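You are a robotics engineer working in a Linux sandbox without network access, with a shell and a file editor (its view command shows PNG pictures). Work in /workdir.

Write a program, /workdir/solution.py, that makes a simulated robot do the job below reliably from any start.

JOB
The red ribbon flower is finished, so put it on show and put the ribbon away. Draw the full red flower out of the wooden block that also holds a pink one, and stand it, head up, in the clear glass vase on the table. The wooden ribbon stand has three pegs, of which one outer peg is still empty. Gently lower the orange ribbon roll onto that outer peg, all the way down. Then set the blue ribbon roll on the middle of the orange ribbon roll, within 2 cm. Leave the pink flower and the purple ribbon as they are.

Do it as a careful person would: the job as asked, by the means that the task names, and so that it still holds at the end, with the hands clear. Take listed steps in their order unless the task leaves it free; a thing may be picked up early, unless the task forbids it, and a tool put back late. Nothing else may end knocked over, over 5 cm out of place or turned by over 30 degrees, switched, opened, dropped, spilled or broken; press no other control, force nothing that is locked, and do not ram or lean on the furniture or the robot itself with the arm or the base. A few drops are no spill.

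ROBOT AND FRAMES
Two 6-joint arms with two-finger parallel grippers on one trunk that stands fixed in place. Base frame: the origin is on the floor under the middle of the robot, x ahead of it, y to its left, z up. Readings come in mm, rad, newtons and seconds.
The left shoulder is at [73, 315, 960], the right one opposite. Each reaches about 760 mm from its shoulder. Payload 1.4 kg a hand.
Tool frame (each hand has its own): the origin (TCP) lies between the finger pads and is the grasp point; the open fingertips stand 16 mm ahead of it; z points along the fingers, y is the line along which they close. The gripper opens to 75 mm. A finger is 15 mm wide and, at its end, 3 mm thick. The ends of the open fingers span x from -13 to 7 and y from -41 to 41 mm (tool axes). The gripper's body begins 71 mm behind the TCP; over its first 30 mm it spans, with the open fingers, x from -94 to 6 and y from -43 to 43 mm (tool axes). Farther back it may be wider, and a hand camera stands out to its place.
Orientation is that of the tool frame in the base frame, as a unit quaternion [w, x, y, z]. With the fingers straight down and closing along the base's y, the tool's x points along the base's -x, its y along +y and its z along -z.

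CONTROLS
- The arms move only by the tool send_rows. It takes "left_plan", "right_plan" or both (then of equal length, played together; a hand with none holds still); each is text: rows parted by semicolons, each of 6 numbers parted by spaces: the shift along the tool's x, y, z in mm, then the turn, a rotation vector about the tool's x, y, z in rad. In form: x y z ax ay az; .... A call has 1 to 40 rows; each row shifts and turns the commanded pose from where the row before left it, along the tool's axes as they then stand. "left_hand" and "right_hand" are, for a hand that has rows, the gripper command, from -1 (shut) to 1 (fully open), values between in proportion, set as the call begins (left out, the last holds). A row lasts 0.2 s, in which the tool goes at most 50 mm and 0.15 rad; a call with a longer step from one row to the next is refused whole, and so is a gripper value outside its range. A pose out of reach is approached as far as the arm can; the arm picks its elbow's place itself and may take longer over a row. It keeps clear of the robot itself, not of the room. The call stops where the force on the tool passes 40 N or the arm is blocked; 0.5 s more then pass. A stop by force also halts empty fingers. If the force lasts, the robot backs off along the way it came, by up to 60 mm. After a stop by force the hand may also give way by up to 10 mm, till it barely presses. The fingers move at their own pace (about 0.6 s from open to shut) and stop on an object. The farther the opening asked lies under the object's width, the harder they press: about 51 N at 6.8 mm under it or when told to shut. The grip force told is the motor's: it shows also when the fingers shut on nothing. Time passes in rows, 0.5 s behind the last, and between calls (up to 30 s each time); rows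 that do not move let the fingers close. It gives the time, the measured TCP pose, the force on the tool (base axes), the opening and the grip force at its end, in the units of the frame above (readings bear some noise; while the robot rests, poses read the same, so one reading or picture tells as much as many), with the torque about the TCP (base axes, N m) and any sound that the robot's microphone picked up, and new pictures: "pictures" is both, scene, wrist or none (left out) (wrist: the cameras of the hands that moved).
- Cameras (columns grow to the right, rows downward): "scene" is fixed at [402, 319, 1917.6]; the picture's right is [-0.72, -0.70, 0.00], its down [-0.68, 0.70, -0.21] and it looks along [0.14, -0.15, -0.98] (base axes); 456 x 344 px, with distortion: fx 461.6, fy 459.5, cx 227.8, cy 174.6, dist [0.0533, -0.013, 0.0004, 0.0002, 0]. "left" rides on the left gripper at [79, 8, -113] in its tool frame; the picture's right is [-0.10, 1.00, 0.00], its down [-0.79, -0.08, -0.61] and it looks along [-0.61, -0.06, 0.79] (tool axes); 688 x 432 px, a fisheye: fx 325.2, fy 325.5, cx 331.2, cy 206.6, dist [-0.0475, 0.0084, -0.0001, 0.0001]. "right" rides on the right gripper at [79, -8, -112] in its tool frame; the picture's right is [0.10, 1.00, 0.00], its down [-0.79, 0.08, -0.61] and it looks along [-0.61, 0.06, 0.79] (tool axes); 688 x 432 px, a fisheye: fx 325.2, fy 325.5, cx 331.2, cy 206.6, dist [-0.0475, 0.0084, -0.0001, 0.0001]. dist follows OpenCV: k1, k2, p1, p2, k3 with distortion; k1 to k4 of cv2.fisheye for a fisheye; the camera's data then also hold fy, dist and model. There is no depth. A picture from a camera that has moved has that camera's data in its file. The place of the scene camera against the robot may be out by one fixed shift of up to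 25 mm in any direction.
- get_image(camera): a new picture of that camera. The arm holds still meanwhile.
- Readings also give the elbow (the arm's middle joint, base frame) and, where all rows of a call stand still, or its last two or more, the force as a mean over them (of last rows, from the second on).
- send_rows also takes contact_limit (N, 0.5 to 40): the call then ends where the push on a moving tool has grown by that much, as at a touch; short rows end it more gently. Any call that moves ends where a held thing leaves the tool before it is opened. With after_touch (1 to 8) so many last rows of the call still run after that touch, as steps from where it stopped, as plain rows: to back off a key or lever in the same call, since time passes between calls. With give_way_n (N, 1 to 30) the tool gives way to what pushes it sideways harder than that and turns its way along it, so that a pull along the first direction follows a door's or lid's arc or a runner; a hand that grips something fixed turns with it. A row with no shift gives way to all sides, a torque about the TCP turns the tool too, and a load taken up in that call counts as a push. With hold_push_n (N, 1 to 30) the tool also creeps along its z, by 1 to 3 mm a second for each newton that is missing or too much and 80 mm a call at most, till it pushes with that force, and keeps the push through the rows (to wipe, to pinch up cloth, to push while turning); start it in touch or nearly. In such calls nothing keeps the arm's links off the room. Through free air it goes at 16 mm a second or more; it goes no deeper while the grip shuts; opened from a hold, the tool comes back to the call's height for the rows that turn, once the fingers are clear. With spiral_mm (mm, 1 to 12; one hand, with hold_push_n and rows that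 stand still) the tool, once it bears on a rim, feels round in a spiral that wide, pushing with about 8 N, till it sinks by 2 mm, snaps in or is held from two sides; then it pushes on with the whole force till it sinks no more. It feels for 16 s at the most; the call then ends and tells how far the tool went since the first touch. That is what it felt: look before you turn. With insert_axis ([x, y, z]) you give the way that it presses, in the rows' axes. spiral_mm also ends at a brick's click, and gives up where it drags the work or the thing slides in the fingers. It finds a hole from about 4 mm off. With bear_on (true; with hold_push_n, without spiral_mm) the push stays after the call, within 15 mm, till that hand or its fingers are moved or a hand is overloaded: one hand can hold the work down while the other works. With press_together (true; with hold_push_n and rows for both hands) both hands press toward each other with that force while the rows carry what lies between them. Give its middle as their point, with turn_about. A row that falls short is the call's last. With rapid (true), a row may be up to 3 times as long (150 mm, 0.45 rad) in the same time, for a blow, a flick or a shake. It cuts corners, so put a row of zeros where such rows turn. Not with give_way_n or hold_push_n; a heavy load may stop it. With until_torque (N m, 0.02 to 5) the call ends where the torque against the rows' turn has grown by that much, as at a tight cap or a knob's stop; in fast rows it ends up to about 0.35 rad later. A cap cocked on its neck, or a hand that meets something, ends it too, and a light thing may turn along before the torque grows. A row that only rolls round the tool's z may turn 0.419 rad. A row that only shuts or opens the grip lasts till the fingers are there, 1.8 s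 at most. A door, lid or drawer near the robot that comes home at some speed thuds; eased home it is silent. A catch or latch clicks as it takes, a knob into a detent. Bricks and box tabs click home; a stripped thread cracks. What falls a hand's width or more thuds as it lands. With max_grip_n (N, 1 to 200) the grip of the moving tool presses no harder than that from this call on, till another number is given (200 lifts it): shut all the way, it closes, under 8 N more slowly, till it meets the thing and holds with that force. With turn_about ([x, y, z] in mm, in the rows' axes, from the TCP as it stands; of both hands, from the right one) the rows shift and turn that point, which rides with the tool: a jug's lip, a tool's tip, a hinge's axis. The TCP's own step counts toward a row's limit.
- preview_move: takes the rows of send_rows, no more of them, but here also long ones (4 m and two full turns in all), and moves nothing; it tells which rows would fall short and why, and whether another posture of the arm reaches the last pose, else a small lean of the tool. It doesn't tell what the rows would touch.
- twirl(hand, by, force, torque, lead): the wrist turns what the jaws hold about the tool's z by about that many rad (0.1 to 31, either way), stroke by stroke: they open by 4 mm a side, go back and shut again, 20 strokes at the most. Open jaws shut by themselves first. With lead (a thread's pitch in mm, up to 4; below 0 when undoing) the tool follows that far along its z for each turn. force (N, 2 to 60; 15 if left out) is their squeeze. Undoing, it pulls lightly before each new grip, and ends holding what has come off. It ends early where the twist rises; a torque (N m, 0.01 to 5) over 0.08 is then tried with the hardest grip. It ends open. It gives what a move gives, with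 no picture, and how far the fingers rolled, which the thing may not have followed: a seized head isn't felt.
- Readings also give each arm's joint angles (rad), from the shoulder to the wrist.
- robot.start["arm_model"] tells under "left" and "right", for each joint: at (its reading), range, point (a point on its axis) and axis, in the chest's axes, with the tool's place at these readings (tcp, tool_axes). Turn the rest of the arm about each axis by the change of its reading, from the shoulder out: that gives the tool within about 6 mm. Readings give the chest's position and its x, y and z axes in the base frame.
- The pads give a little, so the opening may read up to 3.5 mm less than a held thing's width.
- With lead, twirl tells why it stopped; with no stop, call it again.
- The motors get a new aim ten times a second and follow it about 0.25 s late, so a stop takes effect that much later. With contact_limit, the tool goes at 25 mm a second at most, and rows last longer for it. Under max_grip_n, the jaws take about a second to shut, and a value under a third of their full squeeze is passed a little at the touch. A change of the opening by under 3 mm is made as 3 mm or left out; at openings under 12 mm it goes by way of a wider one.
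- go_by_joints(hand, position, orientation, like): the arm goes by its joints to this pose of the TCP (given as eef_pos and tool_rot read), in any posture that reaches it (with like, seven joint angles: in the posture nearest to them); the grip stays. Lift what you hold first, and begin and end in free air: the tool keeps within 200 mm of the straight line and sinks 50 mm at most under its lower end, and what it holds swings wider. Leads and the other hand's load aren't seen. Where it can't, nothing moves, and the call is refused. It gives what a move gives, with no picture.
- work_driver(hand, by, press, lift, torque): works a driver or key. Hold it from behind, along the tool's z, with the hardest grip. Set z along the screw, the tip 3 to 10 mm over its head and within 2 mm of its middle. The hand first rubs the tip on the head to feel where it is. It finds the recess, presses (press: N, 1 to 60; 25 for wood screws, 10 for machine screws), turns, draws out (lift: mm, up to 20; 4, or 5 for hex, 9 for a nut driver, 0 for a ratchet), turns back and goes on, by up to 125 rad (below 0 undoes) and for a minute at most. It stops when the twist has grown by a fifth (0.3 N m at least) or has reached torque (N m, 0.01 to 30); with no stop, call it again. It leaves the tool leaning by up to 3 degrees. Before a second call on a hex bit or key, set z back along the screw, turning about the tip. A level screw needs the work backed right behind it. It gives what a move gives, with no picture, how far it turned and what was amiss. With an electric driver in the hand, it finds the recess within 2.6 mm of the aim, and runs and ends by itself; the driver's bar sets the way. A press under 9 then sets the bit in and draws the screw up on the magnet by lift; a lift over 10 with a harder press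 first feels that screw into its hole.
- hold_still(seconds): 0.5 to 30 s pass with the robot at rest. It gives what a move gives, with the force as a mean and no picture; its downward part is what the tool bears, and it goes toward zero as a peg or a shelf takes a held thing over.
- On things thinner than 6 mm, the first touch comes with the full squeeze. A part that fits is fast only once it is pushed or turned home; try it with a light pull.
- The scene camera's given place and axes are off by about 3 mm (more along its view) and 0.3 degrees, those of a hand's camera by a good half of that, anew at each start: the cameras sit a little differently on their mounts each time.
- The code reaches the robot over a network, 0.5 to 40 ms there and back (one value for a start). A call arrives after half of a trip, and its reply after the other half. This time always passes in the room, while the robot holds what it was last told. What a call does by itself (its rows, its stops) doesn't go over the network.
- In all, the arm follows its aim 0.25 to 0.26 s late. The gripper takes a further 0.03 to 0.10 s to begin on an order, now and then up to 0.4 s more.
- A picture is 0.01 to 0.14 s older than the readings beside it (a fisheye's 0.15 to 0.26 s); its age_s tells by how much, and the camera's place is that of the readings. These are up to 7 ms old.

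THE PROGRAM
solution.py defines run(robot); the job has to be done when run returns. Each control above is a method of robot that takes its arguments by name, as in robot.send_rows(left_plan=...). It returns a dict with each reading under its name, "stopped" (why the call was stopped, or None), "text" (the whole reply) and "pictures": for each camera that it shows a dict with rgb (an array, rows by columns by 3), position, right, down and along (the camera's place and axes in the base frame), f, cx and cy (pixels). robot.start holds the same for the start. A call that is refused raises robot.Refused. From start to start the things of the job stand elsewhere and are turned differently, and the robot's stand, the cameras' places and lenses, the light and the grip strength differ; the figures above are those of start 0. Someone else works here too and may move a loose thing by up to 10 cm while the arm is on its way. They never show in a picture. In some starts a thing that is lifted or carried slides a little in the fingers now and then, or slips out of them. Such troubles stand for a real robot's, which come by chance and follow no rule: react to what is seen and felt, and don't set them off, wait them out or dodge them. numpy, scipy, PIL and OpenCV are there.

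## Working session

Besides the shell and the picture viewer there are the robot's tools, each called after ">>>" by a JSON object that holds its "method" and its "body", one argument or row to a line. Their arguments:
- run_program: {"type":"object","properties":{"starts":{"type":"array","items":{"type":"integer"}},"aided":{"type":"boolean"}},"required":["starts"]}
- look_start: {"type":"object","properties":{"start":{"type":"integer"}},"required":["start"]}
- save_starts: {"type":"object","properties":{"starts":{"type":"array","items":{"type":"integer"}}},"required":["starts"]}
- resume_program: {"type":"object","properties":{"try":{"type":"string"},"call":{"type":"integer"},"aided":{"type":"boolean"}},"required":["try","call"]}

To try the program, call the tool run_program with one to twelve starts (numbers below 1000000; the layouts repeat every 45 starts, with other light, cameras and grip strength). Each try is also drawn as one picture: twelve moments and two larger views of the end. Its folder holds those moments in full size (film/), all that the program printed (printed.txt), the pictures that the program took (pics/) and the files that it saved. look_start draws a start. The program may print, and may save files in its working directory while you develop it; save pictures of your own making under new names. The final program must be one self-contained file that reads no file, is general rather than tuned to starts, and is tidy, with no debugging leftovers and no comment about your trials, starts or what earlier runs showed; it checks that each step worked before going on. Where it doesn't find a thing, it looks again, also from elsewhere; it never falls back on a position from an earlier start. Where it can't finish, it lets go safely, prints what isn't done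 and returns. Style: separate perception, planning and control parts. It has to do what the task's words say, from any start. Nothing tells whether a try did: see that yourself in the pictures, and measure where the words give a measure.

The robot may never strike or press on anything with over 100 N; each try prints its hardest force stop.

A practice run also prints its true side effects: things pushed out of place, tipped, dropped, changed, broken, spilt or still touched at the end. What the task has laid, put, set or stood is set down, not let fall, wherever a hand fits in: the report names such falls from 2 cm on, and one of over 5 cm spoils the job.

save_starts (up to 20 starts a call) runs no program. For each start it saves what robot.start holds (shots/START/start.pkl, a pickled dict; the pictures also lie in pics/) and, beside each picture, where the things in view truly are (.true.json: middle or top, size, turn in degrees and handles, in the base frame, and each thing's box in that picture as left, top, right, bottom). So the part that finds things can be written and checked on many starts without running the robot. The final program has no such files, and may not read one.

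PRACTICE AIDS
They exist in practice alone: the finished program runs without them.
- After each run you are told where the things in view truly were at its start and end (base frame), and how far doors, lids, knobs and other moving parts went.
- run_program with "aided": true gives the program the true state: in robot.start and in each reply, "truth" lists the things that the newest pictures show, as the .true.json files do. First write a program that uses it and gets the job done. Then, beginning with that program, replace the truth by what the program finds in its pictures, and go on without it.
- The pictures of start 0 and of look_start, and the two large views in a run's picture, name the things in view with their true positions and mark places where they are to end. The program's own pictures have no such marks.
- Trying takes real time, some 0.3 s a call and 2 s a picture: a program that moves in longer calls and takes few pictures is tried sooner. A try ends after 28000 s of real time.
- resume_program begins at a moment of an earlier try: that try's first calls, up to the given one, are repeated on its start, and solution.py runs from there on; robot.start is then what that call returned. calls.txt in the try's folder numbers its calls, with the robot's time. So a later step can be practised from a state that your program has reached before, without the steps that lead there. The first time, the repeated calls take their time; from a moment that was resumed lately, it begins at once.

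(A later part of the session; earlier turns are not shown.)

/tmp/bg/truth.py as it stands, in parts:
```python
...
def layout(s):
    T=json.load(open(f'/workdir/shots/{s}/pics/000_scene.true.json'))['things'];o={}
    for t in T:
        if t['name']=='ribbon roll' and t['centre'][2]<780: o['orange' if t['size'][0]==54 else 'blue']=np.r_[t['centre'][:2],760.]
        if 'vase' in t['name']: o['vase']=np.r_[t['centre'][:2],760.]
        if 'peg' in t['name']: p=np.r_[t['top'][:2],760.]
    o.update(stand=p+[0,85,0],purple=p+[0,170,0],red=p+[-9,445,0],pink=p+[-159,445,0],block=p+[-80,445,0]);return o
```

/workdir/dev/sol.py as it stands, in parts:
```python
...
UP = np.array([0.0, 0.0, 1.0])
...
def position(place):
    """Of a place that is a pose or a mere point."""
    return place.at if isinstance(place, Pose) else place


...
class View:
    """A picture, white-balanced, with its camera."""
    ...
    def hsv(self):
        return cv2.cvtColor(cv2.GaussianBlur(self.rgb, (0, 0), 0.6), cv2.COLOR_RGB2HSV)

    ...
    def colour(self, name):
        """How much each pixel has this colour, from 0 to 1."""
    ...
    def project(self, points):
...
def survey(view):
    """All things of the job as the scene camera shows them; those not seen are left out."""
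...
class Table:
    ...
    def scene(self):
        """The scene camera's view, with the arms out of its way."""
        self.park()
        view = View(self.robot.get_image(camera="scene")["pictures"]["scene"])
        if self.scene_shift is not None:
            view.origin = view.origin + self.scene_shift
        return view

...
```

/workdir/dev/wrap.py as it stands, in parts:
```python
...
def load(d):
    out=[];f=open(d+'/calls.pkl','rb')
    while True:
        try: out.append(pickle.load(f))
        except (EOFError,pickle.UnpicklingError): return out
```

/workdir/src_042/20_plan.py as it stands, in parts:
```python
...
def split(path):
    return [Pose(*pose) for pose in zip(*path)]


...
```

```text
truly, at the start (base frame, mm): finished flower middle [621.0, 230.0, 868.0], turned -90.0 degrees; glass vase middle [622.0, 101.0, 825.0], turned -160.0 degrees; ribbon roll middle [478.0, -168.0, 772.0], turned -53.0 degrees; third ribbon stand peg top [630.0, -215.0, 776.0], turned -90.0 degrees; ribbon roll middle [540.0, -86.0, 772.0], turned 10.0 degrees; glued petal middle [439.0, 233.0, 954.0], its own corners [[446.0, 241.0, 949.0], [431.0, 243.0, 963.0], [429.0, 226.0, 962.0], [445.0, 224.0, 949.0]], 84% lying open; glued petal middle [455.0, 256.0, 954.0], its own corners [[465.0, 253.0, 949.0], [458.0, 268.0, 962.0], [443.0, 261.0, 962.0], [450.0, 246.0, 949.0]], 84% lying open; glued petal middle [446.0, 230.0, 965.0], its own corners [[450.0, 238.0, 958.0], [443.0, 238.0, 977.0], [443.0, 222.0, 977.0], [450.0, 222.0, 958.0]], 44% lying open; finished flower middle [471.0, 230.0, 868.0], turned -90.0 degrees; glued petal middle [451.0, 206.0, 954.0], its own corners [[448.0, 216.0, 948.0], [439.0, 204.0, 963.0], [453.0, 194.0, 963.0], [462.0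, 208.0, 950.0]], 82% lying open; glued petal middle [466.0, 250.0, 966.0], its own corners [[474.0, 247.0, 959.0], [473.0, 253.0, 979.0], [457.0, 253.0, 978.0], [458.0, 246.0, 958.0]], 42% lying open; glued petal middle [483.0, 253.0, 955.0], its own corners [[486.0, 242.0, 951.0], [495.0, 255.0, 965.0], [482.0, 265.0, 964.0], [473.0, 252.0, 950.0]], 78% lying open; glued petal middle [465.0, 211.0, 966.0], its own corners [[457.0, 214.0, 958.0], [456.0, 208.0, 978.0], [472.0, 207.0, 979.0], [474.0, 213.0, 959.0]], 38% lying open; glued petal middle [476.0, 204.0, 955.0], its own corners [[466.0, 207.0, 950.0], [471.0, 192.0, 964.0], [487.0, 198.0, 965.0], [482.0, 213.0, 951.0]], 81% lying open; glued petal middle [486.0, 230.0, 967.0], its own corners [[483.0, 222.0, 959.0], [489.0, 222.0, 979.0], [488.0, 238.0, 979.0], [483.0, 238.0, 959.0]], 37% lying open; ribbon end middle [497.0, -153.0, 773.0], its own corners [[500.0, -185.0, 760.0], [471.0, -134.0, 760.0], [471.0, -134.0, 785.0], [500.0, -185.0, 785.0]], 16% lying open
truly, at the end (base frame, mm): finished flower middle [638.0, 97.0, 858.0], turned -17.0 degrees; glass vase middle [622.0, 101.0, 825.0], turned -160.0 degrees; ribbon roll middle [630.0, -215.0, 788.0], turned -56.0 degrees; third ribbon stand peg top [631.0, -215.0, 776.0], turned -90.0 degrees; ribbon roll middle [631.0, -216.0, 813.0], turned 22.0 degrees; glued petal middle [455.0, 256.0, 954.0], its own corners [[465.0, 253.0, 949.0], [458.0, 268.0, 962.0], [443.0, 261.0, 962.0], [450.0, 246.0, 949.0]], 84% lying open; glued petal middle [439.0, 233.0, 954.0], its own corners [[446.0, 241.0, 949.0], [431.0, 243.0, 963.0], [429.0, 226.0, 962.0], [445.0, 224.0, 949.0]], 84% lying open; glued petal middle [466.0, 250.0, 966.0], its own corners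 [[474.0, 247.0, 959.0], [473.0, 253.0, 979.0], [457.0, 253.0, 978.0], [458.0, 246.0, 958.0]], 42% lying open; glued petal middle [446.0, 230.0, 965.0], its own corners [[450.0, 238.0, 958.0], [443.0, 238.0, 977.0], [443.0, 222.0, 977.0], [450.0, 222.0, 958.0]], 44% lying open; glued petal middle [483.0, 253.0, 955.0], its own corners [[486.0, 242.0, 951.0], [495.0, 255.0, 965.0], [482.0, 265.0, 964.0], [473.0, 252.0, 950.0]], 78% lying open; glued petal middle [451.0, 206.0, 954.0], its own corners [[448.0, 216.0, 948.0], [439.0, 204.0, 963.0], [453.0, 194.0, 963.0], [462.0, 208.0, 950.0]], 82% lying open; glued petal middle [465.0, 211.0, 966.0], its own corners [[457.0, 214.0, 958.0], [456.0, 208.0, 978.0], [472.0, 207.0, 979.0], [474.0, 213.0, 959.0]], 38% lying open; glued petal middle [486.0, 230.0, 967.0], its own corners [[483.0, 222.0, 959.0], [489.0, 222.0, 979.0], [488.0, 238.0, 979.0], [483.0, 238.0, 959.0]], 37% lying open; finished flower middle [471.0, 230.0, 868.0], turned -90.0 degrees; glued petal middle [495.0, 226.0, 956.0], its own corners [[487.0, 219.0, 950.0], [502.0, 217.0, 965.0], [504.0, 233.0, 966.0], [490.0, 235.0, 950.0]], 80% lying open; glued petal middle [476.0, 204.0, 955.0], its own corners [[466.0, 207.0, 950.0], [471.0, 192.0, 964.0], [487.0, 198.0, 965.0], [482.0, 213.0, 951.0]], 81% lying open

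start 647221: the program ran to its end; ended at 237 s after 151 calls; force stops 0; side effects: none; picture: runs/042_start647221/film.png
truly, at the start (base frame, mm): finished flower middle [671.0, 280.0, 868.0], turned -90.0 degrees; glass vase middle [667.0, 166.0, 825.0], turned 136.0 degrees; ribbon roll middle [514.0, -211.0, 772.0], turned 148.0 degrees; third ribbon stand peg top [680.0, -165.0, 776.0], turned -90.0 degrees; ribbon roll middle [542.0, -41.0, 772.0], turned 56.0 degrees; ribbon end middle [501.0, -232.0, 773.0], its own corners [[487.0, -203.0, 760.0], [532.0, -241.0, 760.0], [532.0, -241.0, 785.0], [487.0, -203.0, 785.0]], 16% lying open; glued petal middle [489.0, 283.0, 954.0], its own corners [[496.0, 291.0, 949.0], [481.0, 293.0, 963.0], [479.0, 276.0, 962.0], [495.0, 274.0, 949.0]], 84% lying open; glued petal middle [496.0, 280.0, 965.0], its own corners [[500.0, 288.0, 958.0], [493.0, 288.0, 977.0], [493.0, 272.0, 977.0], [500.0, 272.0, 958.0]], 44% lying open; glued petal middle [505.0, 306.0, 954.0], its own corners [[515.0, 303.0, 949.0], [508.0, 318.0, 962.0], [493.0, 311.0, 962.0], [500.0, 296.0, 949.0]], 84% lying open; glued petal middle [501.0, 256.0, 954.0], its own corners [[498.0, 266.0, 948.0], [489.0, 254.0, 963.0], [503.0, 244.0, 963.0], [512.0, 258.0, 950.0]], 82% lying open; finished flower middle [521.0, 280.0, 868.0], turned -90.0 degrees; glued petal middle [516.0, 300.0, 966.0], its own corners [[524.0, 297.0, 959.0], [523.0, 303.0, 979.0], [507.0, 303.0, 978.0], [508.0, 296.0, 958.0]], 42% lying open; glued petal middle [515.0, 261.0, 966.0], its own corners [[507.0, 264.0, 958.0], [506.0, 258.0, 978.0], [522.0, 257.0, 979.0], [524.0, 263.0, 959.0]], 38% lying open; glued petal middle [526.0, 254.0, 955.0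], its own corners [[516.0, 257.0, 950.0], [521.0, 242.0, 964.0], [537.0, 248.0, 965.0], [532.0, 263.0, 951.0]], 81% lying open; glued petal middle [533.0, 303.0, 955.0], its own corners [[536.0, 292.0, 951.0], [545.0, 305.0, 965.0], [532.0, 315.0, 964.0], [523.0, 302.0, 950.0]], 78% lying open; glued petal middle [536.0, 280.0, 967.0], its own corners [[533.0, 272.0, 959.0], [539.0, 272.0, 979.0], [538.0, 288.0, 979.0], [533.0, 288.0, 959.0]], 37% lying open
truly, at the end (base frame, mm): finished flower middle [683.0, 171.0, 858.0], turned -25.0 degrees; glass vase middle [667.0, 166.0, 825.0], turned 136.0 degrees; ribbon roll middle [685.0, -166.0, 788.0], turned 115.0 degrees; third ribbon stand peg top [685.0, -165.0, 776.0], turned -89.0 degrees; ribbon roll middle [686.0, -166.0, 813.0], turned 20.0 degrees; glued petal middle [489.0, 283.0, 954.0], its own corners [[496.0, 291.0, 949.0], [481.0, 293.0, 963.0], [479.0, 276.0, 962.0], [495.0, 274.0, 949.0]], 84% lying open; glued petal middle [504.0, 306.0, 954.0], its own corners [[515.0, 303.0, 949.0], [508.0, 318.0, 962.0], [493.0, 311.0, 962.0], [500.0, 296.0, 949.0]], 85% lying open; glued petal middle [496.0, 280.0, 965.0], its own corners [[500.0, 288.0, 958.0], [493.0, 288.0, 977.0], [493.0, 272.0, 977.0], [500.0, 272.0, 958.0]], 44% lying open; glued petal middle [516.0, 300.0, 966.0], its own corners [[524.0, 297.0, 959.0], [523.0, 303.0, 979.0], [507.0, 303.0, 978.0], [508.0, 296.0, 958.0]], 42% lying open; glued petal middle [533.0, 303.0, 955.0], its own corners [[536.0, 292.0, 951.0], [545.0, 305.0, 965.0], [531.0, 315.0, 964.0], [523.0, 302.0, 950.0]], 78% lying open; glued petal middle [501.0, 256.0, 954.0], its own corners [[498.0, 266.0, 948.0], [489.0, 254.0, 963.0], [503.0, 244.0, 963.0],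 [512.0, 258.0, 950.0]], 82% lying open; glued petal middle [515.0, 261.0, 966.0], its own corners [[507.0, 264.0, 958.0], [506.0, 258.0, 978.0], [522.0, 257.0, 979.0], [524.0, 263.0, 959.0]], 39% lying open; glued petal middle [536.0, 280.0, 967.0], its own corners [[533.0, 272.0, 959.0], [539.0, 272.0, 979.0], [538.0, 288.0, 979.0], [533.0, 288.0, 959.0]], 37% lying open; finished flower middle [521.0, 280.0, 868.0], turned -90.0 degrees; glued petal middle [526.0, 254.0, 955.0], its own corners [[516.0, 257.0, 950.0], [521.0, 242.0, 964.0], [537.0, 248.0, 965.0], [532.0, 263.0, 951.0]], 81% lying open; glued petal middle [545.0, 276.0, 956.0], its own corners [[537.0, 269.0, 950.0], [552.0, 267.0, 965.0], [554.0, 283.0, 966.0], [540.0, 285.0, 950.0]], 80% lying open

start 278156: the program ran to its end; ended at 226 s after 146 calls; force stops 0; side effects: none; picture: runs/042_start278156/film.png
truly, at the start (base frame, mm): finished flower middle [521.0, 330.0, 868.0], turned -90.0 degrees; glass vase middle [465.0, 178.0, 825.0], turned 41.0 degrees; ribbon roll middle [369.0, -235.0, 772.0], turned 64.0 degrees; third ribbon stand peg top [530.0, -115.0, 776.0], turned -90.0 degrees; ribbon roll middle [358.0, -15.0, 772.0], turned -40.0 degrees; ribbon end middle [346.0, -225.0, 773.0], its own corners [[374.0, -207.0, 760.0], [342.0, -257.0, 760.0], [341.0, -257.0, 785.0], [374.0, -207.0, 785.0]], 15% lying open; glued petal middle [355.0, 356.0, 954.0], its own corners [[365.0, 353.0, 949.0], [358.0, 368.0, 962.0], [343.0, 361.0, 962.0], [350.0, 346.0, 949.0]], 84% lying open; glued petal middle [383.0, 353.0, 955.0], its own corners [[386.0, 342.0, 951.0], [395.0, 355.0, 965.0], [382.0, 365.0, 964.0], [373.0, 352.0, 950.0]], 78% lying open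; glued petal middle [366.0, 350.0, 966.0], its own corners [[374.0, 347.0, 959.0], [373.0, 353.0, 979.0], [357.0, 353.0, 978.0], [358.0, 346.0, 958.0]], 42% lying open; finished flower middle [371.0, 330.0, 868.0], turned -90.0 degrees; glued petal middle [339.0, 333.0, 954.0], its own corners [[346.0, 341.0, 949.0], [331.0, 343.0, 963.0], [329.0, 326.0, 962.0], [345.0, 324.0, 949.0]], 84% lying open; glued petal middle [346.0, 330.0, 965.0], its own corners [[350.0, 338.0, 958.0], [343.0, 338.0, 977.0], [343.0, 322.0, 977.0], [350.0, 322.0, 958.0]], 44% lying open; glued petal middle [386.0, 330.0, 967.0], its own corners [[383.0, 322.0, 959.0], [389.0, 322.0, 979.0], [388.0, 338.0, 979.0], [383.0, 338.0, 959.0]], 37% lying open; glued petal middle [395.0, 326.0, 956.0], its own corners [[387.0, 319.0, 950.0], [402.0, 317.0, 965.0], [404.0, 333.0, 966.0], [390.0, 335.0, 950.0]], 80% lying open; glued petal middle [351.0, 306.0, 954.0], its own corners [[348.0, 316.0, 948.0], [339.0, 304.0, 963.0], [353.0, 294.0, 963.0], [362.0, 308.0, 950.0]], 82% lying open; glued petal middle [365.0, 311.0, 966.0], its own corners [[357.0, 314.0, 958.0], [356.0, 308.0, 978.0], [372.0, 307.0, 979.0], [374.0, 313.0, 959.0]], 38% lying open
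truly, at the end (base frame, mm): finished flower middle [481.0, 178.0, 858.0], turned -7.0 degrees; glass vase middle [465.0, 178.0, 825.0], turned 41.0 degrees; ribbon roll middle [531.0, -116.0, 788.0], turned 114.0 degrees; third ribbon stand peg top [530.0, -115.0, 776.0], turned -90.0 degrees; ribbon roll middle [530.0, -115.0, 813.0], turned -41.0 degrees; glued petal middle [355.0, 356.0, 954.0], its own corners [[365.0, 353.0, 949.0], [358.0, 368.0, 962.0], [343.0, 361.0, 962.0], [350.0, 346.0, 949.0]], 85% lying open; glued petal middle [339.0, 333.0, 954.0], its own corners [[346.0, 341.0, 949.0], [331.0, 343.0, 963.0], [329.0, 326.0, 962.0], [345.0, 324.0, 949.0]], 84% lying open; glued petal middle [366.0, 350.0, 966.0], its own corners [[374.0, 347.0, 959.0], [373.0, 353.0, 979.0], [357.0, 352.0, 978.0], [358.0, 346.0, 958.0]], 42% lying open; glued petal middle [346.0, 330.0, 965.0], its own corners [[350.0, 338.0, 958.0], [343.0, 338.0, 977.0], [343.0, 322.0, 977.0], [350.0, 322.0, 958.0]], 44% lying open; glued petal middle [383.0, 353.0, 955.0], its own corners [[386.0, 342.0, 951.0], [395.0, 355.0, 965.0], [381.0, 365.0, 964.0], [373.0, 352.0, 950.0]], 78% lying open; glued petal middle [351.0, 306.0, 954.0], its own corners [[348.0, 316.0, 948.0], [339.0, 304.0, 963.0], [353.0, 294.0, 963.0], [362.0, 308.0, 950.0]], 82% lying open; glued petal middle [386.0, 330.0, 967.0], its own corners [[383.0, 322.0, 959.0], [389.0, 322.0, 979.0], [388.0, 338.0, 979.0], [383.0, 338.0, 959.0]], 37% lying open; glued petal middle [365.0, 311.0, 966.0], its own corners [[357.0, 314.0, 958.0], [356.0, 308.0, 978.0], [372.0, 307.0, 979.0], [374.0, 313.0, 959.0]], 39% lying open; glued petal middle [395.0, 326.0, 956.0], its own corners [[387.0, 319.0, 950.0], [402.0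, 317.0, 965.0], [404.0, 333.0, 966.0], [390.0, 335.0, 950.0]], 80% lying open; finished flower middle [371.0, 330.0, 868.0], turned -90.0 degrees; glued petal middle [376.0, 304.0, 955.0], its own corners [[366.0, 307.0, 950.0], [371.0, 292.0, 964.0], [387.0, 298.0, 965.0], [382.0, 313.0, 951.0]], 81% lying open

start 809294: the program ran to its end; ended at 215 s after 135 calls; force stops 0; side effects: none; picture: runs/042_start809294/film.png
truly, at the start (base frame, mm): finished flower middle [671.0, 280.0, 868.0], turned -90.0 degrees; glass vase middle [581.0, 121.0, 825.0], turned 31.0 degrees; ribbon roll middle [548.0, -244.0, 772.0], turned -43.0 degrees; third ribbon stand peg top [680.0, -165.0, 776.0], turned -90.0 degrees; ribbon roll middle [549.0, -55.0, 772.0], turned 32.0 degrees; glued petal middle [489.0, 283.0, 954.0], its own corners [[496.0, 291.0, 949.0], [481.0, 293.0, 963.0], [479.0, 276.0, 962.0], [495.0, 274.0, 949.0]], 84% lying open; glued petal middle [496.0, 280.0, 965.0], its own corners [[500.0, 288.0, 958.0], [493.0, 288.0, 977.0], [493.0, 272.0, 977.0], [500.0, 272.0, 958.0]], 44% lying open; glued petal middle [505.0, 306.0, 954.0], its own corners [[515.0, 303.0, 949.0], [508.0, 318.0, 962.0], [493.0, 311.0, 962.0], [500.0, 296.0, 949.0]], 84% lying open; glued petal middle [501.0, 256.0, 954.0], its own corners [[498.0, 266.0, 948.0], [489.0, 254.0, 963.0], [503.0, 244.0, 963.0], [512.0, 258.0, 950.0]], 82% lying open; finished flower middle [521.0, 280.0, 868.0], turned -90.0 degrees; ribbon end middle [564.0, -225.0, 773.0], its own corners [[573.0, -257.0, 760.0], [535.0, -211.0, 760.0], [535.0, -211.0, 785.0], [573.0, -257.0, 785.0]], 15% lying open; glued petal middle [516.0, 300.0, 966.0], its own corners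 [[524.0, 297.0, 959.0], [523.0, 303.0, 979.0], [507.0, 303.0, 978.0], [508.0, 296.0, 958.0]], 42% lying open; glued petal middle [515.0, 261.0, 966.0], its own corners [[507.0, 264.0, 958.0], [506.0, 258.0, 978.0], [522.0, 257.0, 979.0], [524.0, 263.0, 959.0]], 38% lying open; glued petal middle [526.0, 254.0, 955.0], its own corners [[516.0, 257.0, 950.0], [521.0, 242.0, 964.0], [537.0, 248.0, 965.0], [532.0, 263.0, 951.0]], 81% lying open; glued petal middle [533.0, 303.0, 955.0], its own corners [[536.0, 292.0, 951.0], [545.0, 305.0, 965.0], [532.0, 315.0, 964.0], [523.0, 302.0, 950.0]], 78% lying open; glued petal middle [536.0, 280.0, 967.0], its own corners [[533.0, 272.0, 959.0], [539.0, 272.0, 979.0], [538.0, 288.0, 979.0], [533.0, 288.0, 959.0]], 37% lying open
truly, at the end (base frame, mm): finished flower middle [596.0, 117.0, 858.0], turned -44.0 degrees; glass vase middle [581.0, 121.0, 825.0], turned 31.0 degrees; ribbon roll middle [683.0, -165.0, 788.0], turned -76.0 degrees; third ribbon stand peg top [682.0, -165.0, 776.0], turned -90.0 degrees; ribbon roll middle [683.0, -166.0, 813.0], turned -3.0 degrees; glued petal middle [488.0, 283.0, 954.0], its own corners [[496.0, 291.0, 949.0], [480.0, 293.0, 963.0], [478.0, 276.0, 962.0], [494.0, 274.0, 949.0]], 83% lying open; glued petal middle [504.0, 306.0, 954.0], its own corners [[515.0, 303.0, 949.0], [507.0, 318.0, 962.0], [492.0, 311.0, 962.0], [500.0, 296.0, 949.0]], 83% lying open; glued petal middle [496.0, 280.0, 965.0], its own corners [[499.0, 289.0, 958.0], [493.0, 289.0, 977.0], [492.0, 272.0, 977.0], [499.0, 272.0, 958.0]], 41% lying open; glued petal middle [515.0, 300.0, 966.0], its own corners [[524.0, 297.0, 959.0], [523.0, 303.0, 979.0], [506.0, 303.0, 978.0], [507.0, 296.0, 958.0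]], 41% lying open; glued petal middle [533.0, 303.0, 955.0], its own corners [[536.0, 292.0, 951.0], [545.0, 305.0, 965.0], [531.0, 315.0, 964.0], [523.0, 303.0, 950.0]], 78% lying open; glued petal middle [501.0, 256.0, 954.0], its own corners [[497.0, 266.0, 948.0], [489.0, 254.0, 963.0], [502.0, 244.0, 963.0], [512.0, 258.0, 950.0]], 83% lying open; glued petal middle [515.0, 261.0, 966.0], its own corners [[507.0, 265.0, 958.0], [506.0, 259.0, 978.0], [522.0, 258.0, 979.0], [523.0, 263.0, 959.0]], 40% lying open; glued petal middle [535.0, 280.0, 967.0], its own corners [[532.0, 272.0, 959.0], [538.0, 272.0, 979.0], [538.0, 289.0, 979.0], [532.0, 289.0, 959.0]], 37% lying open; finished flower middle [520.0, 280.0, 868.0], turned -90.0 degrees; glued petal middle [526.0, 254.0, 956.0], its own corners [[516.0, 257.0, 950.0], [521.0, 243.0, 964.0], [536.0, 249.0, 965.0], [532.0, 263.0, 951.0]], 81% lying open; glued petal middle [544.0, 276.0, 956.0], its own corners [[537.0, 269.0, 950.0], [551.0, 267.0, 965.0], [553.0, 283.0, 966.0], [539.0, 285.0, 950.0]], 80% lying open

start 708749: the program ran to its end; ended at 271 s after 151 calls; force stops 0; side effects: none; picture: runs/042_start708749/film.png
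truly, at the start (base frame, mm): finished flower middle [521.0, 330.0, 868.0], turned -90.0 degrees; glass vase middle [374.0, 117.0, 825.0], turned 108.0 degrees; ribbon roll middle [369.0, -228.0, 772.0], turned -132.0 degrees; third ribbon stand peg top [530.0, -115.0, 776.0], turned -90.0 degrees; ribbon roll middle [375.0, -1.0, 772.0], turned -146.0 degrees; ribbon end middle [388.0, -244.0, 773.0], its own corners [[357.0, -253.0, 760.0], [401.0, -215.0, 760.0], [401.0, -215.0, 785.0], [357.0, -253.0, 785.0]], 14% lying open; glued petal middle [355.0, 356.0, 954.0], its own corners [[365.0, 353.0, 949.0], [358.0, 368.0, 962.0], [343.0, 361.0, 962.0], [350.0, 346.0, 949.0]], 84% lying open; glued petal middle [383.0, 353.0, 955.0], its own corners [[386.0, 342.0, 951.0], [395.0, 355.0, 965.0], [382.0, 365.0, 964.0], [373.0, 352.0, 950.0]], 78% lying open; glued petal middle [366.0, 350.0, 966.0], its own corners [[374.0, 347.0, 959.0], [373.0, 353.0, 979.0], [357.0, 353.0, 978.0], [358.0, 346.0, 958.0]], 42% lying open; finished flower middle [371.0, 330.0, 868.0], turned -90.0 degrees; glued petal middle [339.0, 333.0, 954.0], its own corners [[346.0, 341.0, 949.0], [331.0, 343.0, 963.0], [329.0, 326.0, 962.0], [345.0, 324.0, 949.0]], 84% lying open; glued petal middle [346.0, 330.0, 965.0], its own corners [[350.0, 338.0, 958.0], [343.0, 338.0, 977.0], [343.0, 322.0, 977.0], [350.0, 322.0, 958.0]], 44% lying open; glued petal middle [386.0, 330.0, 967.0], its own corners [[383.0, 322.0, 959.0], [389.0, 322.0, 979.0], [388.0, 338.0, 979.0], [383.0, 338.0, 959.0]], 37% lying open; glued petal middle [395.0, 326.0, 956.0], its own corners [[387.0, 319.0, 950.0], [402.0, 317.0, 965.0], [404.0, 333.0, 966.0], [390.0, 335.0, 950.0]], 80% lying open; glued petal middle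 [351.0, 306.0, 954.0], its own corners [[348.0, 316.0, 948.0], [339.0, 304.0, 963.0], [353.0, 294.0, 963.0], [362.0, 308.0, 950.0]], 82% lying open; glued petal middle [365.0, 311.0, 966.0], its own corners [[357.0, 314.0, 958.0], [356.0, 308.0, 978.0], [372.0, 307.0, 979.0], [374.0, 313.0, 959.0]], 38% lying open
truly, at the end (base frame, mm): finished flower middle [384.0, 131.0, 858.0], turned -16.0 degrees; glass vase middle [374.0, 117.0, 825.0], turned 108.0 degrees; ribbon roll middle [529.0, -115.0, 789.0], turned -63.0 degrees; third ribbon stand peg top [530.0, -115.0, 776.0], turned -90.0 degrees; ribbon roll middle [531.0, -116.0, 814.0], turned -177.0 degrees; glued petal middle [355.0, 356.0, 954.0], its own corners [[365.0, 353.0, 949.0], [358.0, 368.0, 962.0], [343.0, 361.0, 962.0], [350.0, 346.0, 949.0]], 84% lying open; glued petal middle [339.0, 333.0, 954.0], its own corners [[346.0, 341.0, 949.0], [331.0, 343.0, 963.0], [329.0, 326.0, 962.0], [345.0, 324.0, 949.0]], 84% lying open; glued petal middle [366.0, 350.0, 966.0], its own corners [[374.0, 347.0, 959.0], [373.0, 353.0, 979.0], [357.0, 353.0, 978.0], [358.0, 346.0, 958.0]], 42% lying open; glued petal middle [346.0, 330.0, 965.0], its own corners [[350.0, 338.0, 958.0], [343.0, 338.0, 977.0], [343.0, 322.0, 977.0], [350.0, 322.0, 958.0]], 44% lying open; glued petal middle [383.0, 353.0, 955.0], its own corners [[386.0, 342.0, 951.0], [395.0, 355.0, 965.0], [382.0, 365.0, 964.0], [373.0, 352.0, 950.0]], 78% lying open; glued petal middle [351.0, 306.0, 954.0], its own corners [[348.0, 316.0, 948.0], [339.0, 304.0, 963.0], [353.0, 294.0, 963.0], [362.0, 308.0, 950.0]], 82% lying open; glued petal middle [386.0, 330.0, 967.0], its own corners [[383.0, 322.0, 959.0], [389.0, 322.0, 979.0],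 [388.0, 338.0, 979.0], [383.0, 338.0, 959.0]], 37% lying open; glued petal middle [365.0, 311.0, 966.0], its own corners [[357.0, 314.0, 958.0], [356.0, 308.0, 978.0], [372.0, 307.0, 979.0], [374.0, 313.0, 959.0]], 38% lying open; glued petal middle [395.0, 326.0, 956.0], its own corners [[387.0, 319.0, 950.0], [402.0, 317.0, 965.0], [404.0, 333.0, 966.0], [390.0, 335.0, 950.0]], 80% lying open; finished flower middle [371.0, 330.0, 868.0], turned -90.0 degrees; glued petal middle [376.0, 304.0, 955.0], its own corners [[366.0, 307.0, 950.0], [371.0, 292.0, 964.0], [387.0, 298.0, 965.0], [382.0, 313.0, 951.0]], 81% lying open

start 129739: the program ran to its end; ended at 213 s after 142 calls; force stops 0; side effects: none; picture: runs/042_start129739/film.png
truly, at the start (base frame, mm): finished flower middle [521.0, 330.0, 868.0], turned -90.0 degrees; glass vase middle [551.0, 219.0, 825.0], turned 145.0 degrees; ribbon roll middle [487.0, -242.0, 772.0], turned 167.0 degrees; third ribbon stand peg top [530.0, -115.0, 776.0], turned -90.0 degrees; ribbon roll middle [374.0, 12.0, 772.0], turned -75.0 degrees; ribbon end middle [482.0, -266.0, 773.0], its own corners [[459.0, -244.0, 760.0], [514.0, -264.0, 760.0], [514.0, -264.0, 785.0], [459.0, -244.0, 785.0]], 16% lying open; glued petal middle [355.0, 356.0, 954.0], its own corners [[365.0, 353.0, 949.0], [358.0, 368.0, 962.0], [343.0, 361.0, 962.0], [350.0, 346.0, 949.0]], 84% lying open; glued petal middle [383.0, 353.0, 955.0], its own corners [[386.0, 342.0, 951.0], [395.0, 355.0, 965.0], [382.0, 365.0, 964.0], [373.0, 352.0, 950.0]], 78% lying open; glued petal middle [366.0, 350.0, 966.0], its own corners [[374.0, 347.0, 959.0], [373.0, 353.0, 979.0], [357.0, 353.0, 978.0], [358.0, 346.0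, 958.0]], 42% lying open; glued petal middle [339.0, 333.0, 954.0], its own corners [[346.0, 341.0, 949.0], [331.0, 343.0, 963.0], [329.0, 326.0, 962.0], [345.0, 324.0, 949.0]], 84% lying open; finished flower middle [371.0, 330.0, 868.0], turned -90.0 degrees; glued petal middle [346.0, 330.0, 965.0], its own corners [[350.0, 338.0, 958.0], [343.0, 338.0, 977.0], [343.0, 322.0, 977.0], [350.0, 322.0, 958.0]], 44% lying open; glued petal middle [386.0, 330.0, 967.0], its own corners [[383.0, 322.0, 959.0], [389.0, 322.0, 979.0], [388.0, 338.0, 979.0], [383.0, 338.0, 959.0]], 37% lying open; glued petal middle [395.0, 326.0, 956.0], its own corners [[387.0, 319.0, 950.0], [402.0, 317.0, 965.0], [404.0, 333.0, 966.0], [390.0, 335.0, 950.0]], 80% lying open; glued petal middle [351.0, 306.0, 954.0], its own corners [[348.0, 316.0, 948.0], [339.0, 304.0, 963.0], [353.0, 294.0, 963.0], [362.0, 308.0, 950.0]], 82% lying open; glued petal middle [365.0, 311.0, 966.0], its own corners [[357.0, 314.0, 958.0], [356.0, 308.0, 978.0], [372.0, 307.0, 979.0], [374.0, 313.0, 959.0]], 38% lying open
truly, at the end (base frame, mm): finished flower middle [567.0, 219.0, 858.0], turned -17.0 degrees; glass vase middle [551.0, 219.0, 825.0], turned 145.0 degrees; ribbon roll middle [533.0, -114.0, 788.0], turned 137.0 degrees; third ribbon stand peg top [531.0, -115.0, 776.0], turned -90.0 degrees; ribbon roll middle [530.0, -115.0, 813.0], turned -43.0 degrees; glued petal middle [354.0, 356.0, 954.0], its own corners [[365.0, 353.0, 949.0], [358.0, 368.0, 962.0], [343.0, 361.0, 962.0], [350.0, 346.0, 949.0]], 85% lying open; glued petal middle [339.0, 333.0, 954.0], its own corners [[346.0, 341.0, 949.0], [331.0, 343.0, 963.0], [328.0, 326.0, 962.0], [345.0, 324.0, 949.0]], 84% lying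 open; glued petal middle [366.0, 350.0, 966.0], its own corners [[374.0, 347.0, 959.0], [373.0, 353.0, 979.0], [357.0, 352.0, 978.0], [358.0, 346.0, 958.0]], 42% lying open; glued petal middle [346.0, 330.0, 965.0], its own corners [[350.0, 338.0, 958.0], [343.0, 338.0, 977.0], [343.0, 322.0, 977.0], [350.0, 322.0, 958.0]], 44% lying open; glued petal middle [383.0, 353.0, 955.0], its own corners [[386.0, 342.0, 951.0], [395.0, 355.0, 965.0], [381.0, 365.0, 964.0], [373.0, 352.0, 950.0]], 78% lying open; glued petal middle [351.0, 306.0, 954.0], its own corners [[348.0, 316.0, 948.0], [339.0, 304.0, 963.0], [353.0, 294.0, 963.0], [362.0, 308.0, 950.0]], 82% lying open; glued petal middle [386.0, 330.0, 967.0], its own corners [[383.0, 322.0, 959.0], [389.0, 322.0, 979.0], [388.0, 338.0, 979.0], [383.0, 338.0, 959.0]], 37% lying open; glued petal middle [395.0, 326.0, 956.0], its own corners [[387.0, 319.0, 950.0], [402.0, 317.0, 965.0], [404.0, 333.0, 966.0], [390.0, 335.0, 950.0]], 80% lying open; glued petal middle [376.0, 304.0, 955.0], its own corners [[366.0, 307.0, 950.0], [371.0, 292.0, 964.0], [387.0, 298.0, 965.0], [382.0, 313.0, 951.0]], 81% lying open; finished flower middle [371.0, 330.0, 868.0], turned -90.0 degrees; flower stand middle [450.0, 330.0, 785.0], turned -90.0 degrees
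```

```bash
cd /workdir; for d in runs/042_*; do echo "$d: $(tr '\n' '|' < $d/printed.txt)"; done; cat > dev/ends.py <<'E'
import cv2,numpy as np,glob,sys,os
T=[]
for d in sorted(glob.glob('runs/%s_*'%sys.argv[1])):
    P=sorted(glob.glob(d+'/pics/*.png'));sc=[i for i,p in enumerate(P) if 'scene' in p and '000_' not in p]
    fl=cv2.rotate(cv2.imread(P[sc[1]-1]),cv2.ROTATE_180);ro=cv2.rotate(cv2.imread([p for p in P if 'scene' not in p][-1]),cv2.ROTATE_180)
    t=np.hstack([cv2.resize(fl[60:432,210:500],(187,240),interpolation=cv2.INTER_AREA),cv2.resize(ro[200:432,170:460],(300,240),interpolation=cv2.INTER_AREA)])
    cv2.putText(t,d.split('start')[1],(3,16),0,.55,(0,255,255),2);T.append(t)
while len(T)%3: T.append(T[0]*0)
cv2.imwrite('view/ends.png',np.vstack([np.hstack(T[i:i+3]) for i in range(0,len(T),3)]))
E
python dev/ends.py 042
```

```text
runs/042_start107160: 
runs/042_start129739: 
runs/042_start138853: 
runs/042_start193198: 
runs/042_start278156: 
runs/042_start348222: 
runs/042_start516606: 
runs/042_start647221: 
runs/042_start685933: 
runs/042_start708749: 
runs/042_start809294: 
```

View /workdir/view/ends.png

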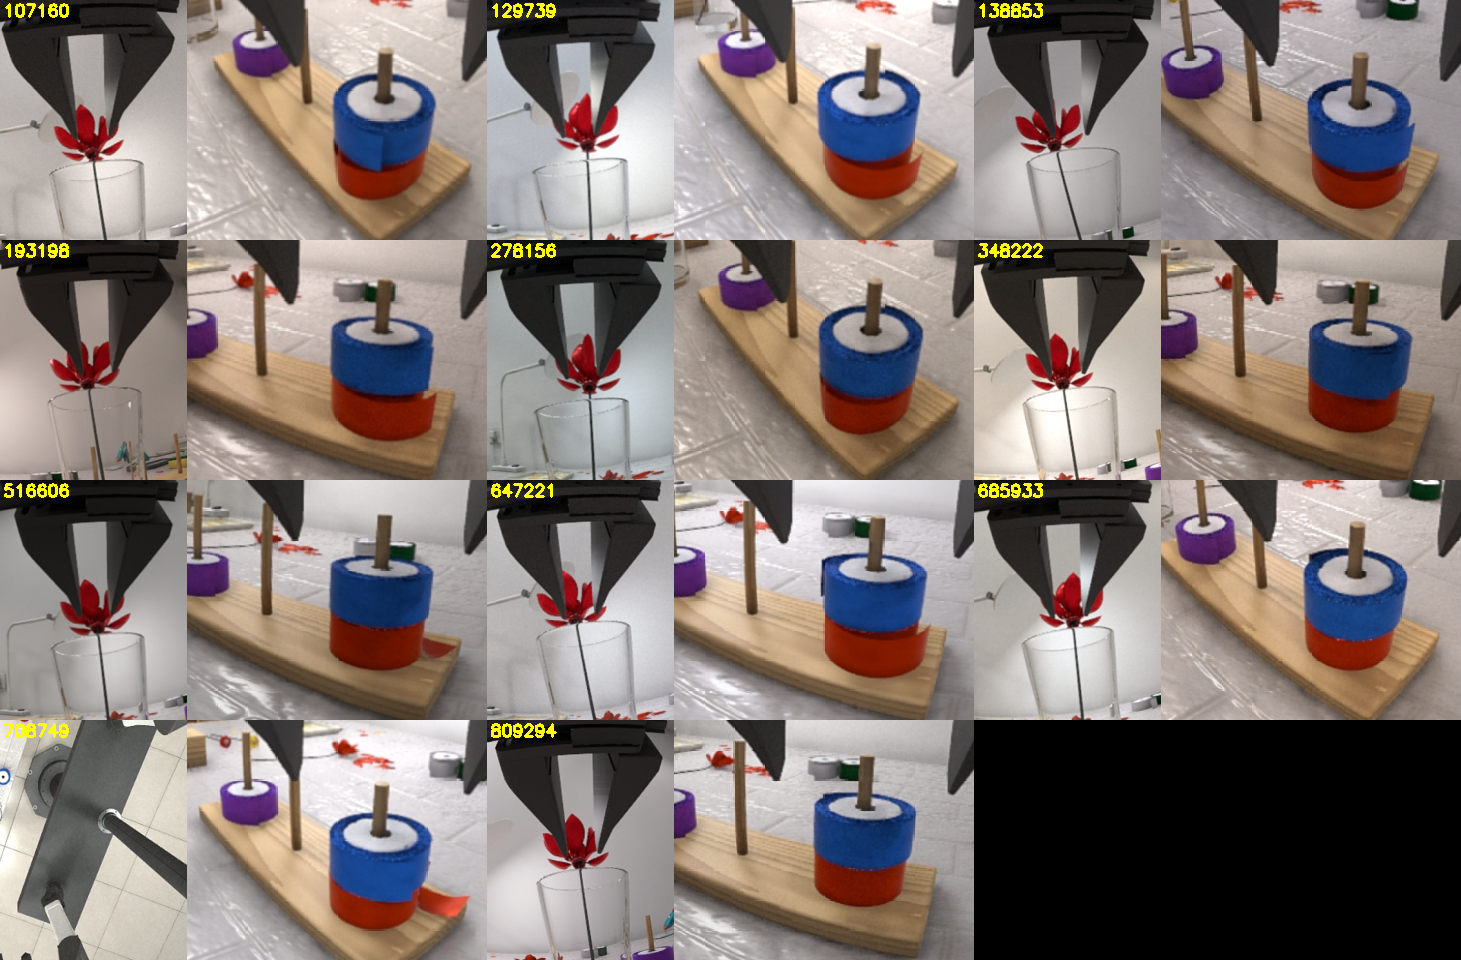

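```bash
cd /workdir; ls runs/042_start708749/pics/*.png | xargs -n1 basename | tr '\n' ' ' | cut -c1-700; echo; OMP_NUM_THREADS=1 python - <<'E'
import sys,json,glob;sys.path.insert(0,'dev')
from sol import *
np.set_printoptions(precision=0,suppress=True)
T=[]
for p in sorted(glob.glob('runs/042_start708749/pics/*scene.png'))[1:]:
    j=json.load(open(p[:-3]+'json'));j['rgb']=cv2.imread(p)[...,::-1]
    print(p[-13:],{k:position(v)[:2] for k,v in survey(View(j)).items()});T.append(cv2.imread(p))
cv2.imwrite('view/a.png',cv2.resize(np.hstack([T[0],T[-1]]),None,fx=1.6,fy=1.6,interpolation=cv2.INTER_CUBIC))
E
```

```text
000_left.png 000_right.png 000_scene.png 011_scene.png 012_scene.png 015_right.png 017_right.png 021_left.png 026_right.png 030_left.png 034_left.png 037_left.png 040_left.png 047_left.png 050_left.png 053_left.png 055_left.png 058_left.png 065_left.png 068_scene.png 071_right.png 074_right.png 077_right.png 080_right.png 082_right.png 088_right.png 090_right.png 093_right.png 095_right.png 098_right.png 100_right.png 103_right.png 105_right.png 107_right.png 110_right.png 112_right.png 114_right.png 116_right.png 118_right.png 121_right.png 123_right.png 125_right.png 127_right.png 130_right.png 133_scene.png 135_right.png 139_right.png 141_right.png 144_right.png 146_right.png 153_right.pn

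011_scene.png {'orange': array([ 372., -212.]), 'blue': array([378.,  14.]), 'vase': array([376., 128.]), 'pink': array([366., 340.]), 'purple': array([530.,  68.]), 'stand': array([531., -19.])}
012_scene.png {'orange': array([ 372., -212.]), 'blue': array([378.,  14.]), 'vase': array([376., 128.]), 'pink': array([366., 340.]), 'purple': array([530.,  68.]), 'stand': array([531., -19.])}
068_scene.png {'orange': array([ 372., -212.]), 'blue': array([378.,  14.]), 'vase': array([376., 128.]), 'pink': array([366., 340.]), 'purple': array([530.,  68.]), 'stand': array([531., -19.])}
133_scene.png {'orange': array([534., -98.]), 'blue': array([378.,  14.]), 'vase': array([376., 128.]), 'pink': array([366., 340.]), 'purple': array([530.,  68.]), 'stand': array([531., -19.])}
```

View /workdir/view/a.png

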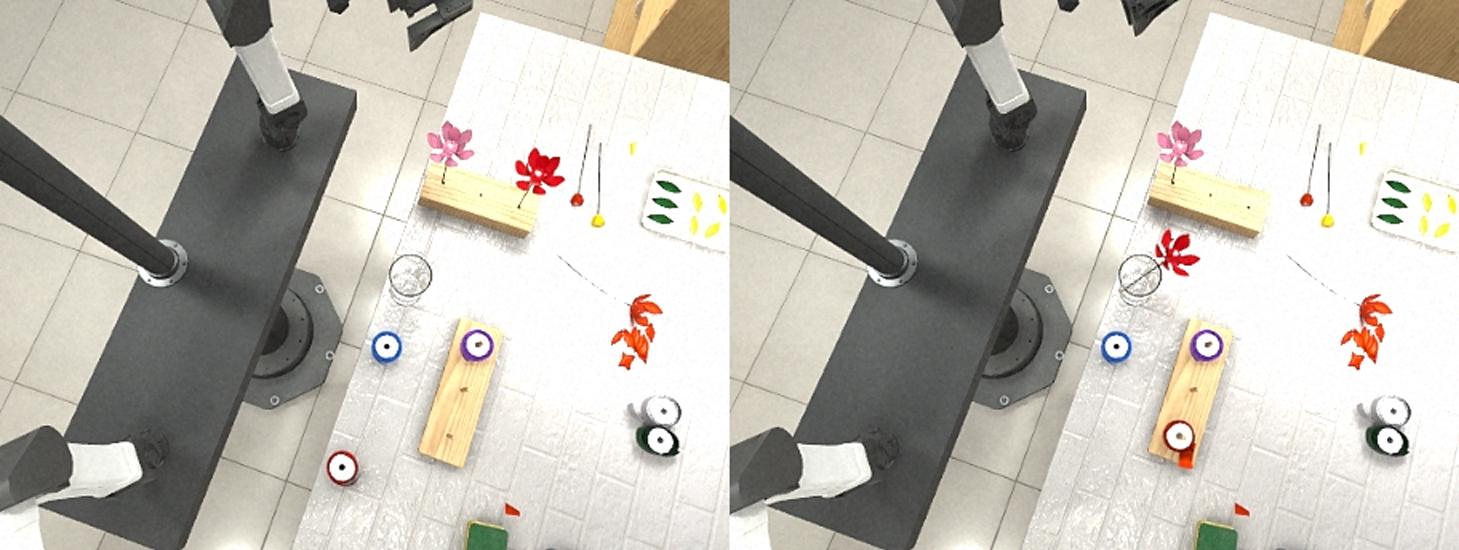

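```bash
cd /workdir; ls shots | wc -l; ls runs/*/pics/*scene.png | wc -l; cat dev/truth.py | head -30; OMP_NUM_THREADS=1 python - <<'E'
import sys,json,glob;sys.path.insert(0,'dev')
from sol import *
from truth import layout
np.set_printoptions(precision=2,suppress=True)
rows=[]
seen=set()
for d in sorted(glob.glob('runs/0[2-4]*_start*')):
    n=int(d.split('start')[1]);P=sorted(glob.glob(d+'/pics/*scene.png'))
    if len(P)<2 or n in seen: continue
    seen.add(n);p=P[1]
    j=json.load(open(p[:-3]+'json'));j['rgb']=raw=cv2.imread(p)[...,::-1];v=View(j);T=layout(n%45)
    pts=T['block']+UP*50+np.array(list(product(np.linspace(-50,30,9),np.linspace(-15,15,5),[0])))
    px=np.int32(v.project(pts));h=v.hsv[px[:,1],px[:,0]]
    rows.append((v.colour('wood')[px[:,1],px[:,0]].mean(),n,np.median(h,0),np.median(raw[px[:,1],px[:,0]],0)))
rows.sort(key=lambda r:r[0]);print(len(rows))
for r in rows[:12]+rows[-2:]: print('%.2f'%r[0],*r[1:])
E
```

```text
60
724
import json,numpy as np
def layout(s):
    T=json.load(open(f'/workdir/shots/{s}/pics/000_scene.true.json'))['things'];o={}
    for t in T:
        if t['name']=='ribbon roll' and t['centre'][2]<780: o['orange' if t['size'][0]==54 else 'blue']=np.r_[t['centre'][:2],760.]
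        if 'vase' in t['name']: o['vase']=np.r_[t['centre'][:2],760.]
        if 'peg' in t['name']: p=np.r_[t['top'][:2],760.]
    o.update(stand=p+[0,85,0],purple=p+[0,170,0],red=p+[-9,445,0],pink=p+[-159,445,0],block=p+[-80,445,0]);return o
122
0.01 708749 [60.57  0.18  0.71] [255. 254. 204.]
0.13 87 [55.91  0.26  0.75] [255. 244. 190.]
0.42 3 [36.75  0.36  0.69] [183. 127. 119.]
0.50 9017 [37.21  0.33  0.78] [177. 150. 116.]
0.51 83 [36.28  0.36  0.77] [194. 156. 121.]
0.56 69 [37.16  0.37  0.75] [184. 147. 114.]
0.56 4567 [36.5   0.34  0.75] [177. 152. 132.]
0.58 60 [36.91  0.36  0.79] [186. 147. 112.]
0.59 9006 [37.12  0.38  0.76] [186. 149. 113.]
0.63 4524 [36.48  0.35  0.77] [196. 165. 128.]
0.66 9020 [36.43  0.35  0.88] [234. 172. 121.]
0.67 119 [36.63  0.35  0.79] [216. 170. 127.]
1.00 278156 [36.28  0.34  0.84] [205. 172. 127.]
1.00 516606 [36.48  0.33  0.84] [203. 169. 129.]
```

```bash
cd /workdir; cat > dev/glare.py <<'E'
import sys,json,glob;sys.path.insert(0,'/workdir/dev')
from sol import *
from truth import layout
from collections import Counter
from multiprocessing import Pool
def job(a):
    p,n,g=a
    j=json.load(open(p[:-3]+'json'));raw=cv2.imread(p)[...,::-1];T=layout(n%45)
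    if g:
        j['rgb']=raw;v=View(j);px=np.int32(v.project(T['block']+UP*50+np.array(list(product(np.linspace(-50,30,9),np.linspace(-15,15,5),[0])))))
        raw=np.clip(raw*(g/np.median(raw[px[:,1],px[:,0],2])),0,255).astype(np.uint8)
    j['rgb']=raw;F=survey(View(j));e={k:(position(F[k])-T[k])[:2] for k in T if k in F}
    m=np.median(list(e.values()),0) if e else 0
    bad=['no '+k for k in T if k not in F]+['off '+k for k in e if np.linalg.norm(e[k]-m)>(22 if k in('red','pink') else 12)]
    for k,y in(('block',0),('stand',np.pi/2)):
        if k in F and abs(np.sin(np.arctan2(*F[k].axes[1::-1,0])-y))>0.035: bad.append('yaw '+k)
    return n,bad
if __name__=='__main__':
    J={}
    for d in sorted(glob.glob('/workdir/runs/0[2-9]*_start*')):
        n=int(d.split('start')[1]);P=sorted(glob.glob(d+'/pics/*scene.png'))
        if len(P)>1 and int(P[1].split('/')[-1][:3])<16: J[n]=P[1]
    with Pool(2) as pool:
        for g in eval(sys.argv[1]):
            R=pool.map(job,[(p,n,g) for n,p in list(J.items())[::1 if g==0 else 3]])
            print(g,len(R),dict(Counter(b for _,bad in R for b in bad)),[r for r in R if r[1]][:6] if g==0 else '',flush=True)
E
OMP_NUM_THREADS=1 python dev/glare.py '(0,180,205,225)'
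```

```text
0 122 {'no orange': 2, 'off orange': 2, 'no red': 1, 'no block': 1} [(64, ['no orange']), (78, ['off orange']), (4533, ['off orange']), (278156, ['no orange']), (708749, ['no red', 'no block'])]
180 41 {'no red': 15, 'off block': 12, 'yaw block': 8, 'no block': 9, 'off orange': 1, 'no stand': 1} 
205 41 {'no red': 37, 'no block': 27, 'no stand': 12, 'off block': 11, 'yaw block': 10, 'no vase': 1, 'no orange': 1, 'no blue': 1, 'no purple': 1, 'no pink': 2} 
225 41 {'no red': 41, 'no block': 35, 'no stand': 30, 'off block': 6, 'yaw block': 6, 'no vase': 11, 'no orange': 11, 'no blue': 11, 'no purple': 11, 'no pink': 12, 'off orange': 1} 
numpy/_core/fromnumeric.py:3860: RuntimeWarning: Mean of empty slice.
  return _methods._mean(a, axis=axis, dtype=dtype,
numpy/_core/_methods.py:136: RuntimeWarning: invalid value encountered in divide
  ret = um.true_divide(
numpy/_core/fromnumeric.py:3860: RuntimeWarning: Mean of empty slice.
  return _methods._mean(a, axis=axis, dtype=dtype,
numpy/_core/_methods.py:136: RuntimeWarning: invalid value encountered in divide
  ret = um.true_divide(
```

```bash
cd /workdir; OMP_NUM_THREADS=1 python - <<'E'
import sys,json,glob;sys.path.insert(0,'dev')
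from sol import *
from truth import layout
np.set_printoptions(precision=2,suppress=True)
T_=[]
for n in (64,78,4533,278156):
    d=sorted(glob.glob('runs/0[2-9]*_start%d'%n))[-1];P=sorted(glob.glob(d+'/pics/*scene.png'));T=layout(n%45)
    for p in P[1:3]:
        j=json.load(open(p[:-3]+'json'));j['rgb']=raw=cv2.imread(p)[...,::-1];v=View(j);F=survey(v)
        print(p,T['orange'],F.get('orange'))
    c=np.int32(v.project(T['orange']+UP*25));im=cv2.copyMakeBorder(cv2.imread(P[1]),60,60,60,60,0)
    T_.append(cv2.resize(im[c[1]+20:c[1]+100,c[0]+20:c[0]+100],None,fx=4,fy=4,interpolation=cv2.INTER_NEAREST))
cv2.imwrite('view/a.png',np.hstack(T_))
E
```

```text
runs/022_start64/pics/006_scene.png [ 420. -127.  760.] None
runs/022_start64/pics/052_scene.png [ 420. -127.  760.] None
runs/024_start78/pics/006_scene.png [ 491. -258.  760.] [ 484. -240.  760.]
runs/024_start78/pics/043_scene.png [ 491. -258.  760.] [ 482. -240.  760.]
runs/038_start4533/pics/011_scene.png [ 491. -258.  760.] [ 490. -254.  760.]
runs/038_start4533/pics/047_scene.png [ 491. -258.  760.] [ 490. -254.  760.]
runs/042_start278156/pics/011_scene.png [ 369. -235.  760.] None
runs/042_start278156/pics/052_scene.png [ 369. -235.  760.] None
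```

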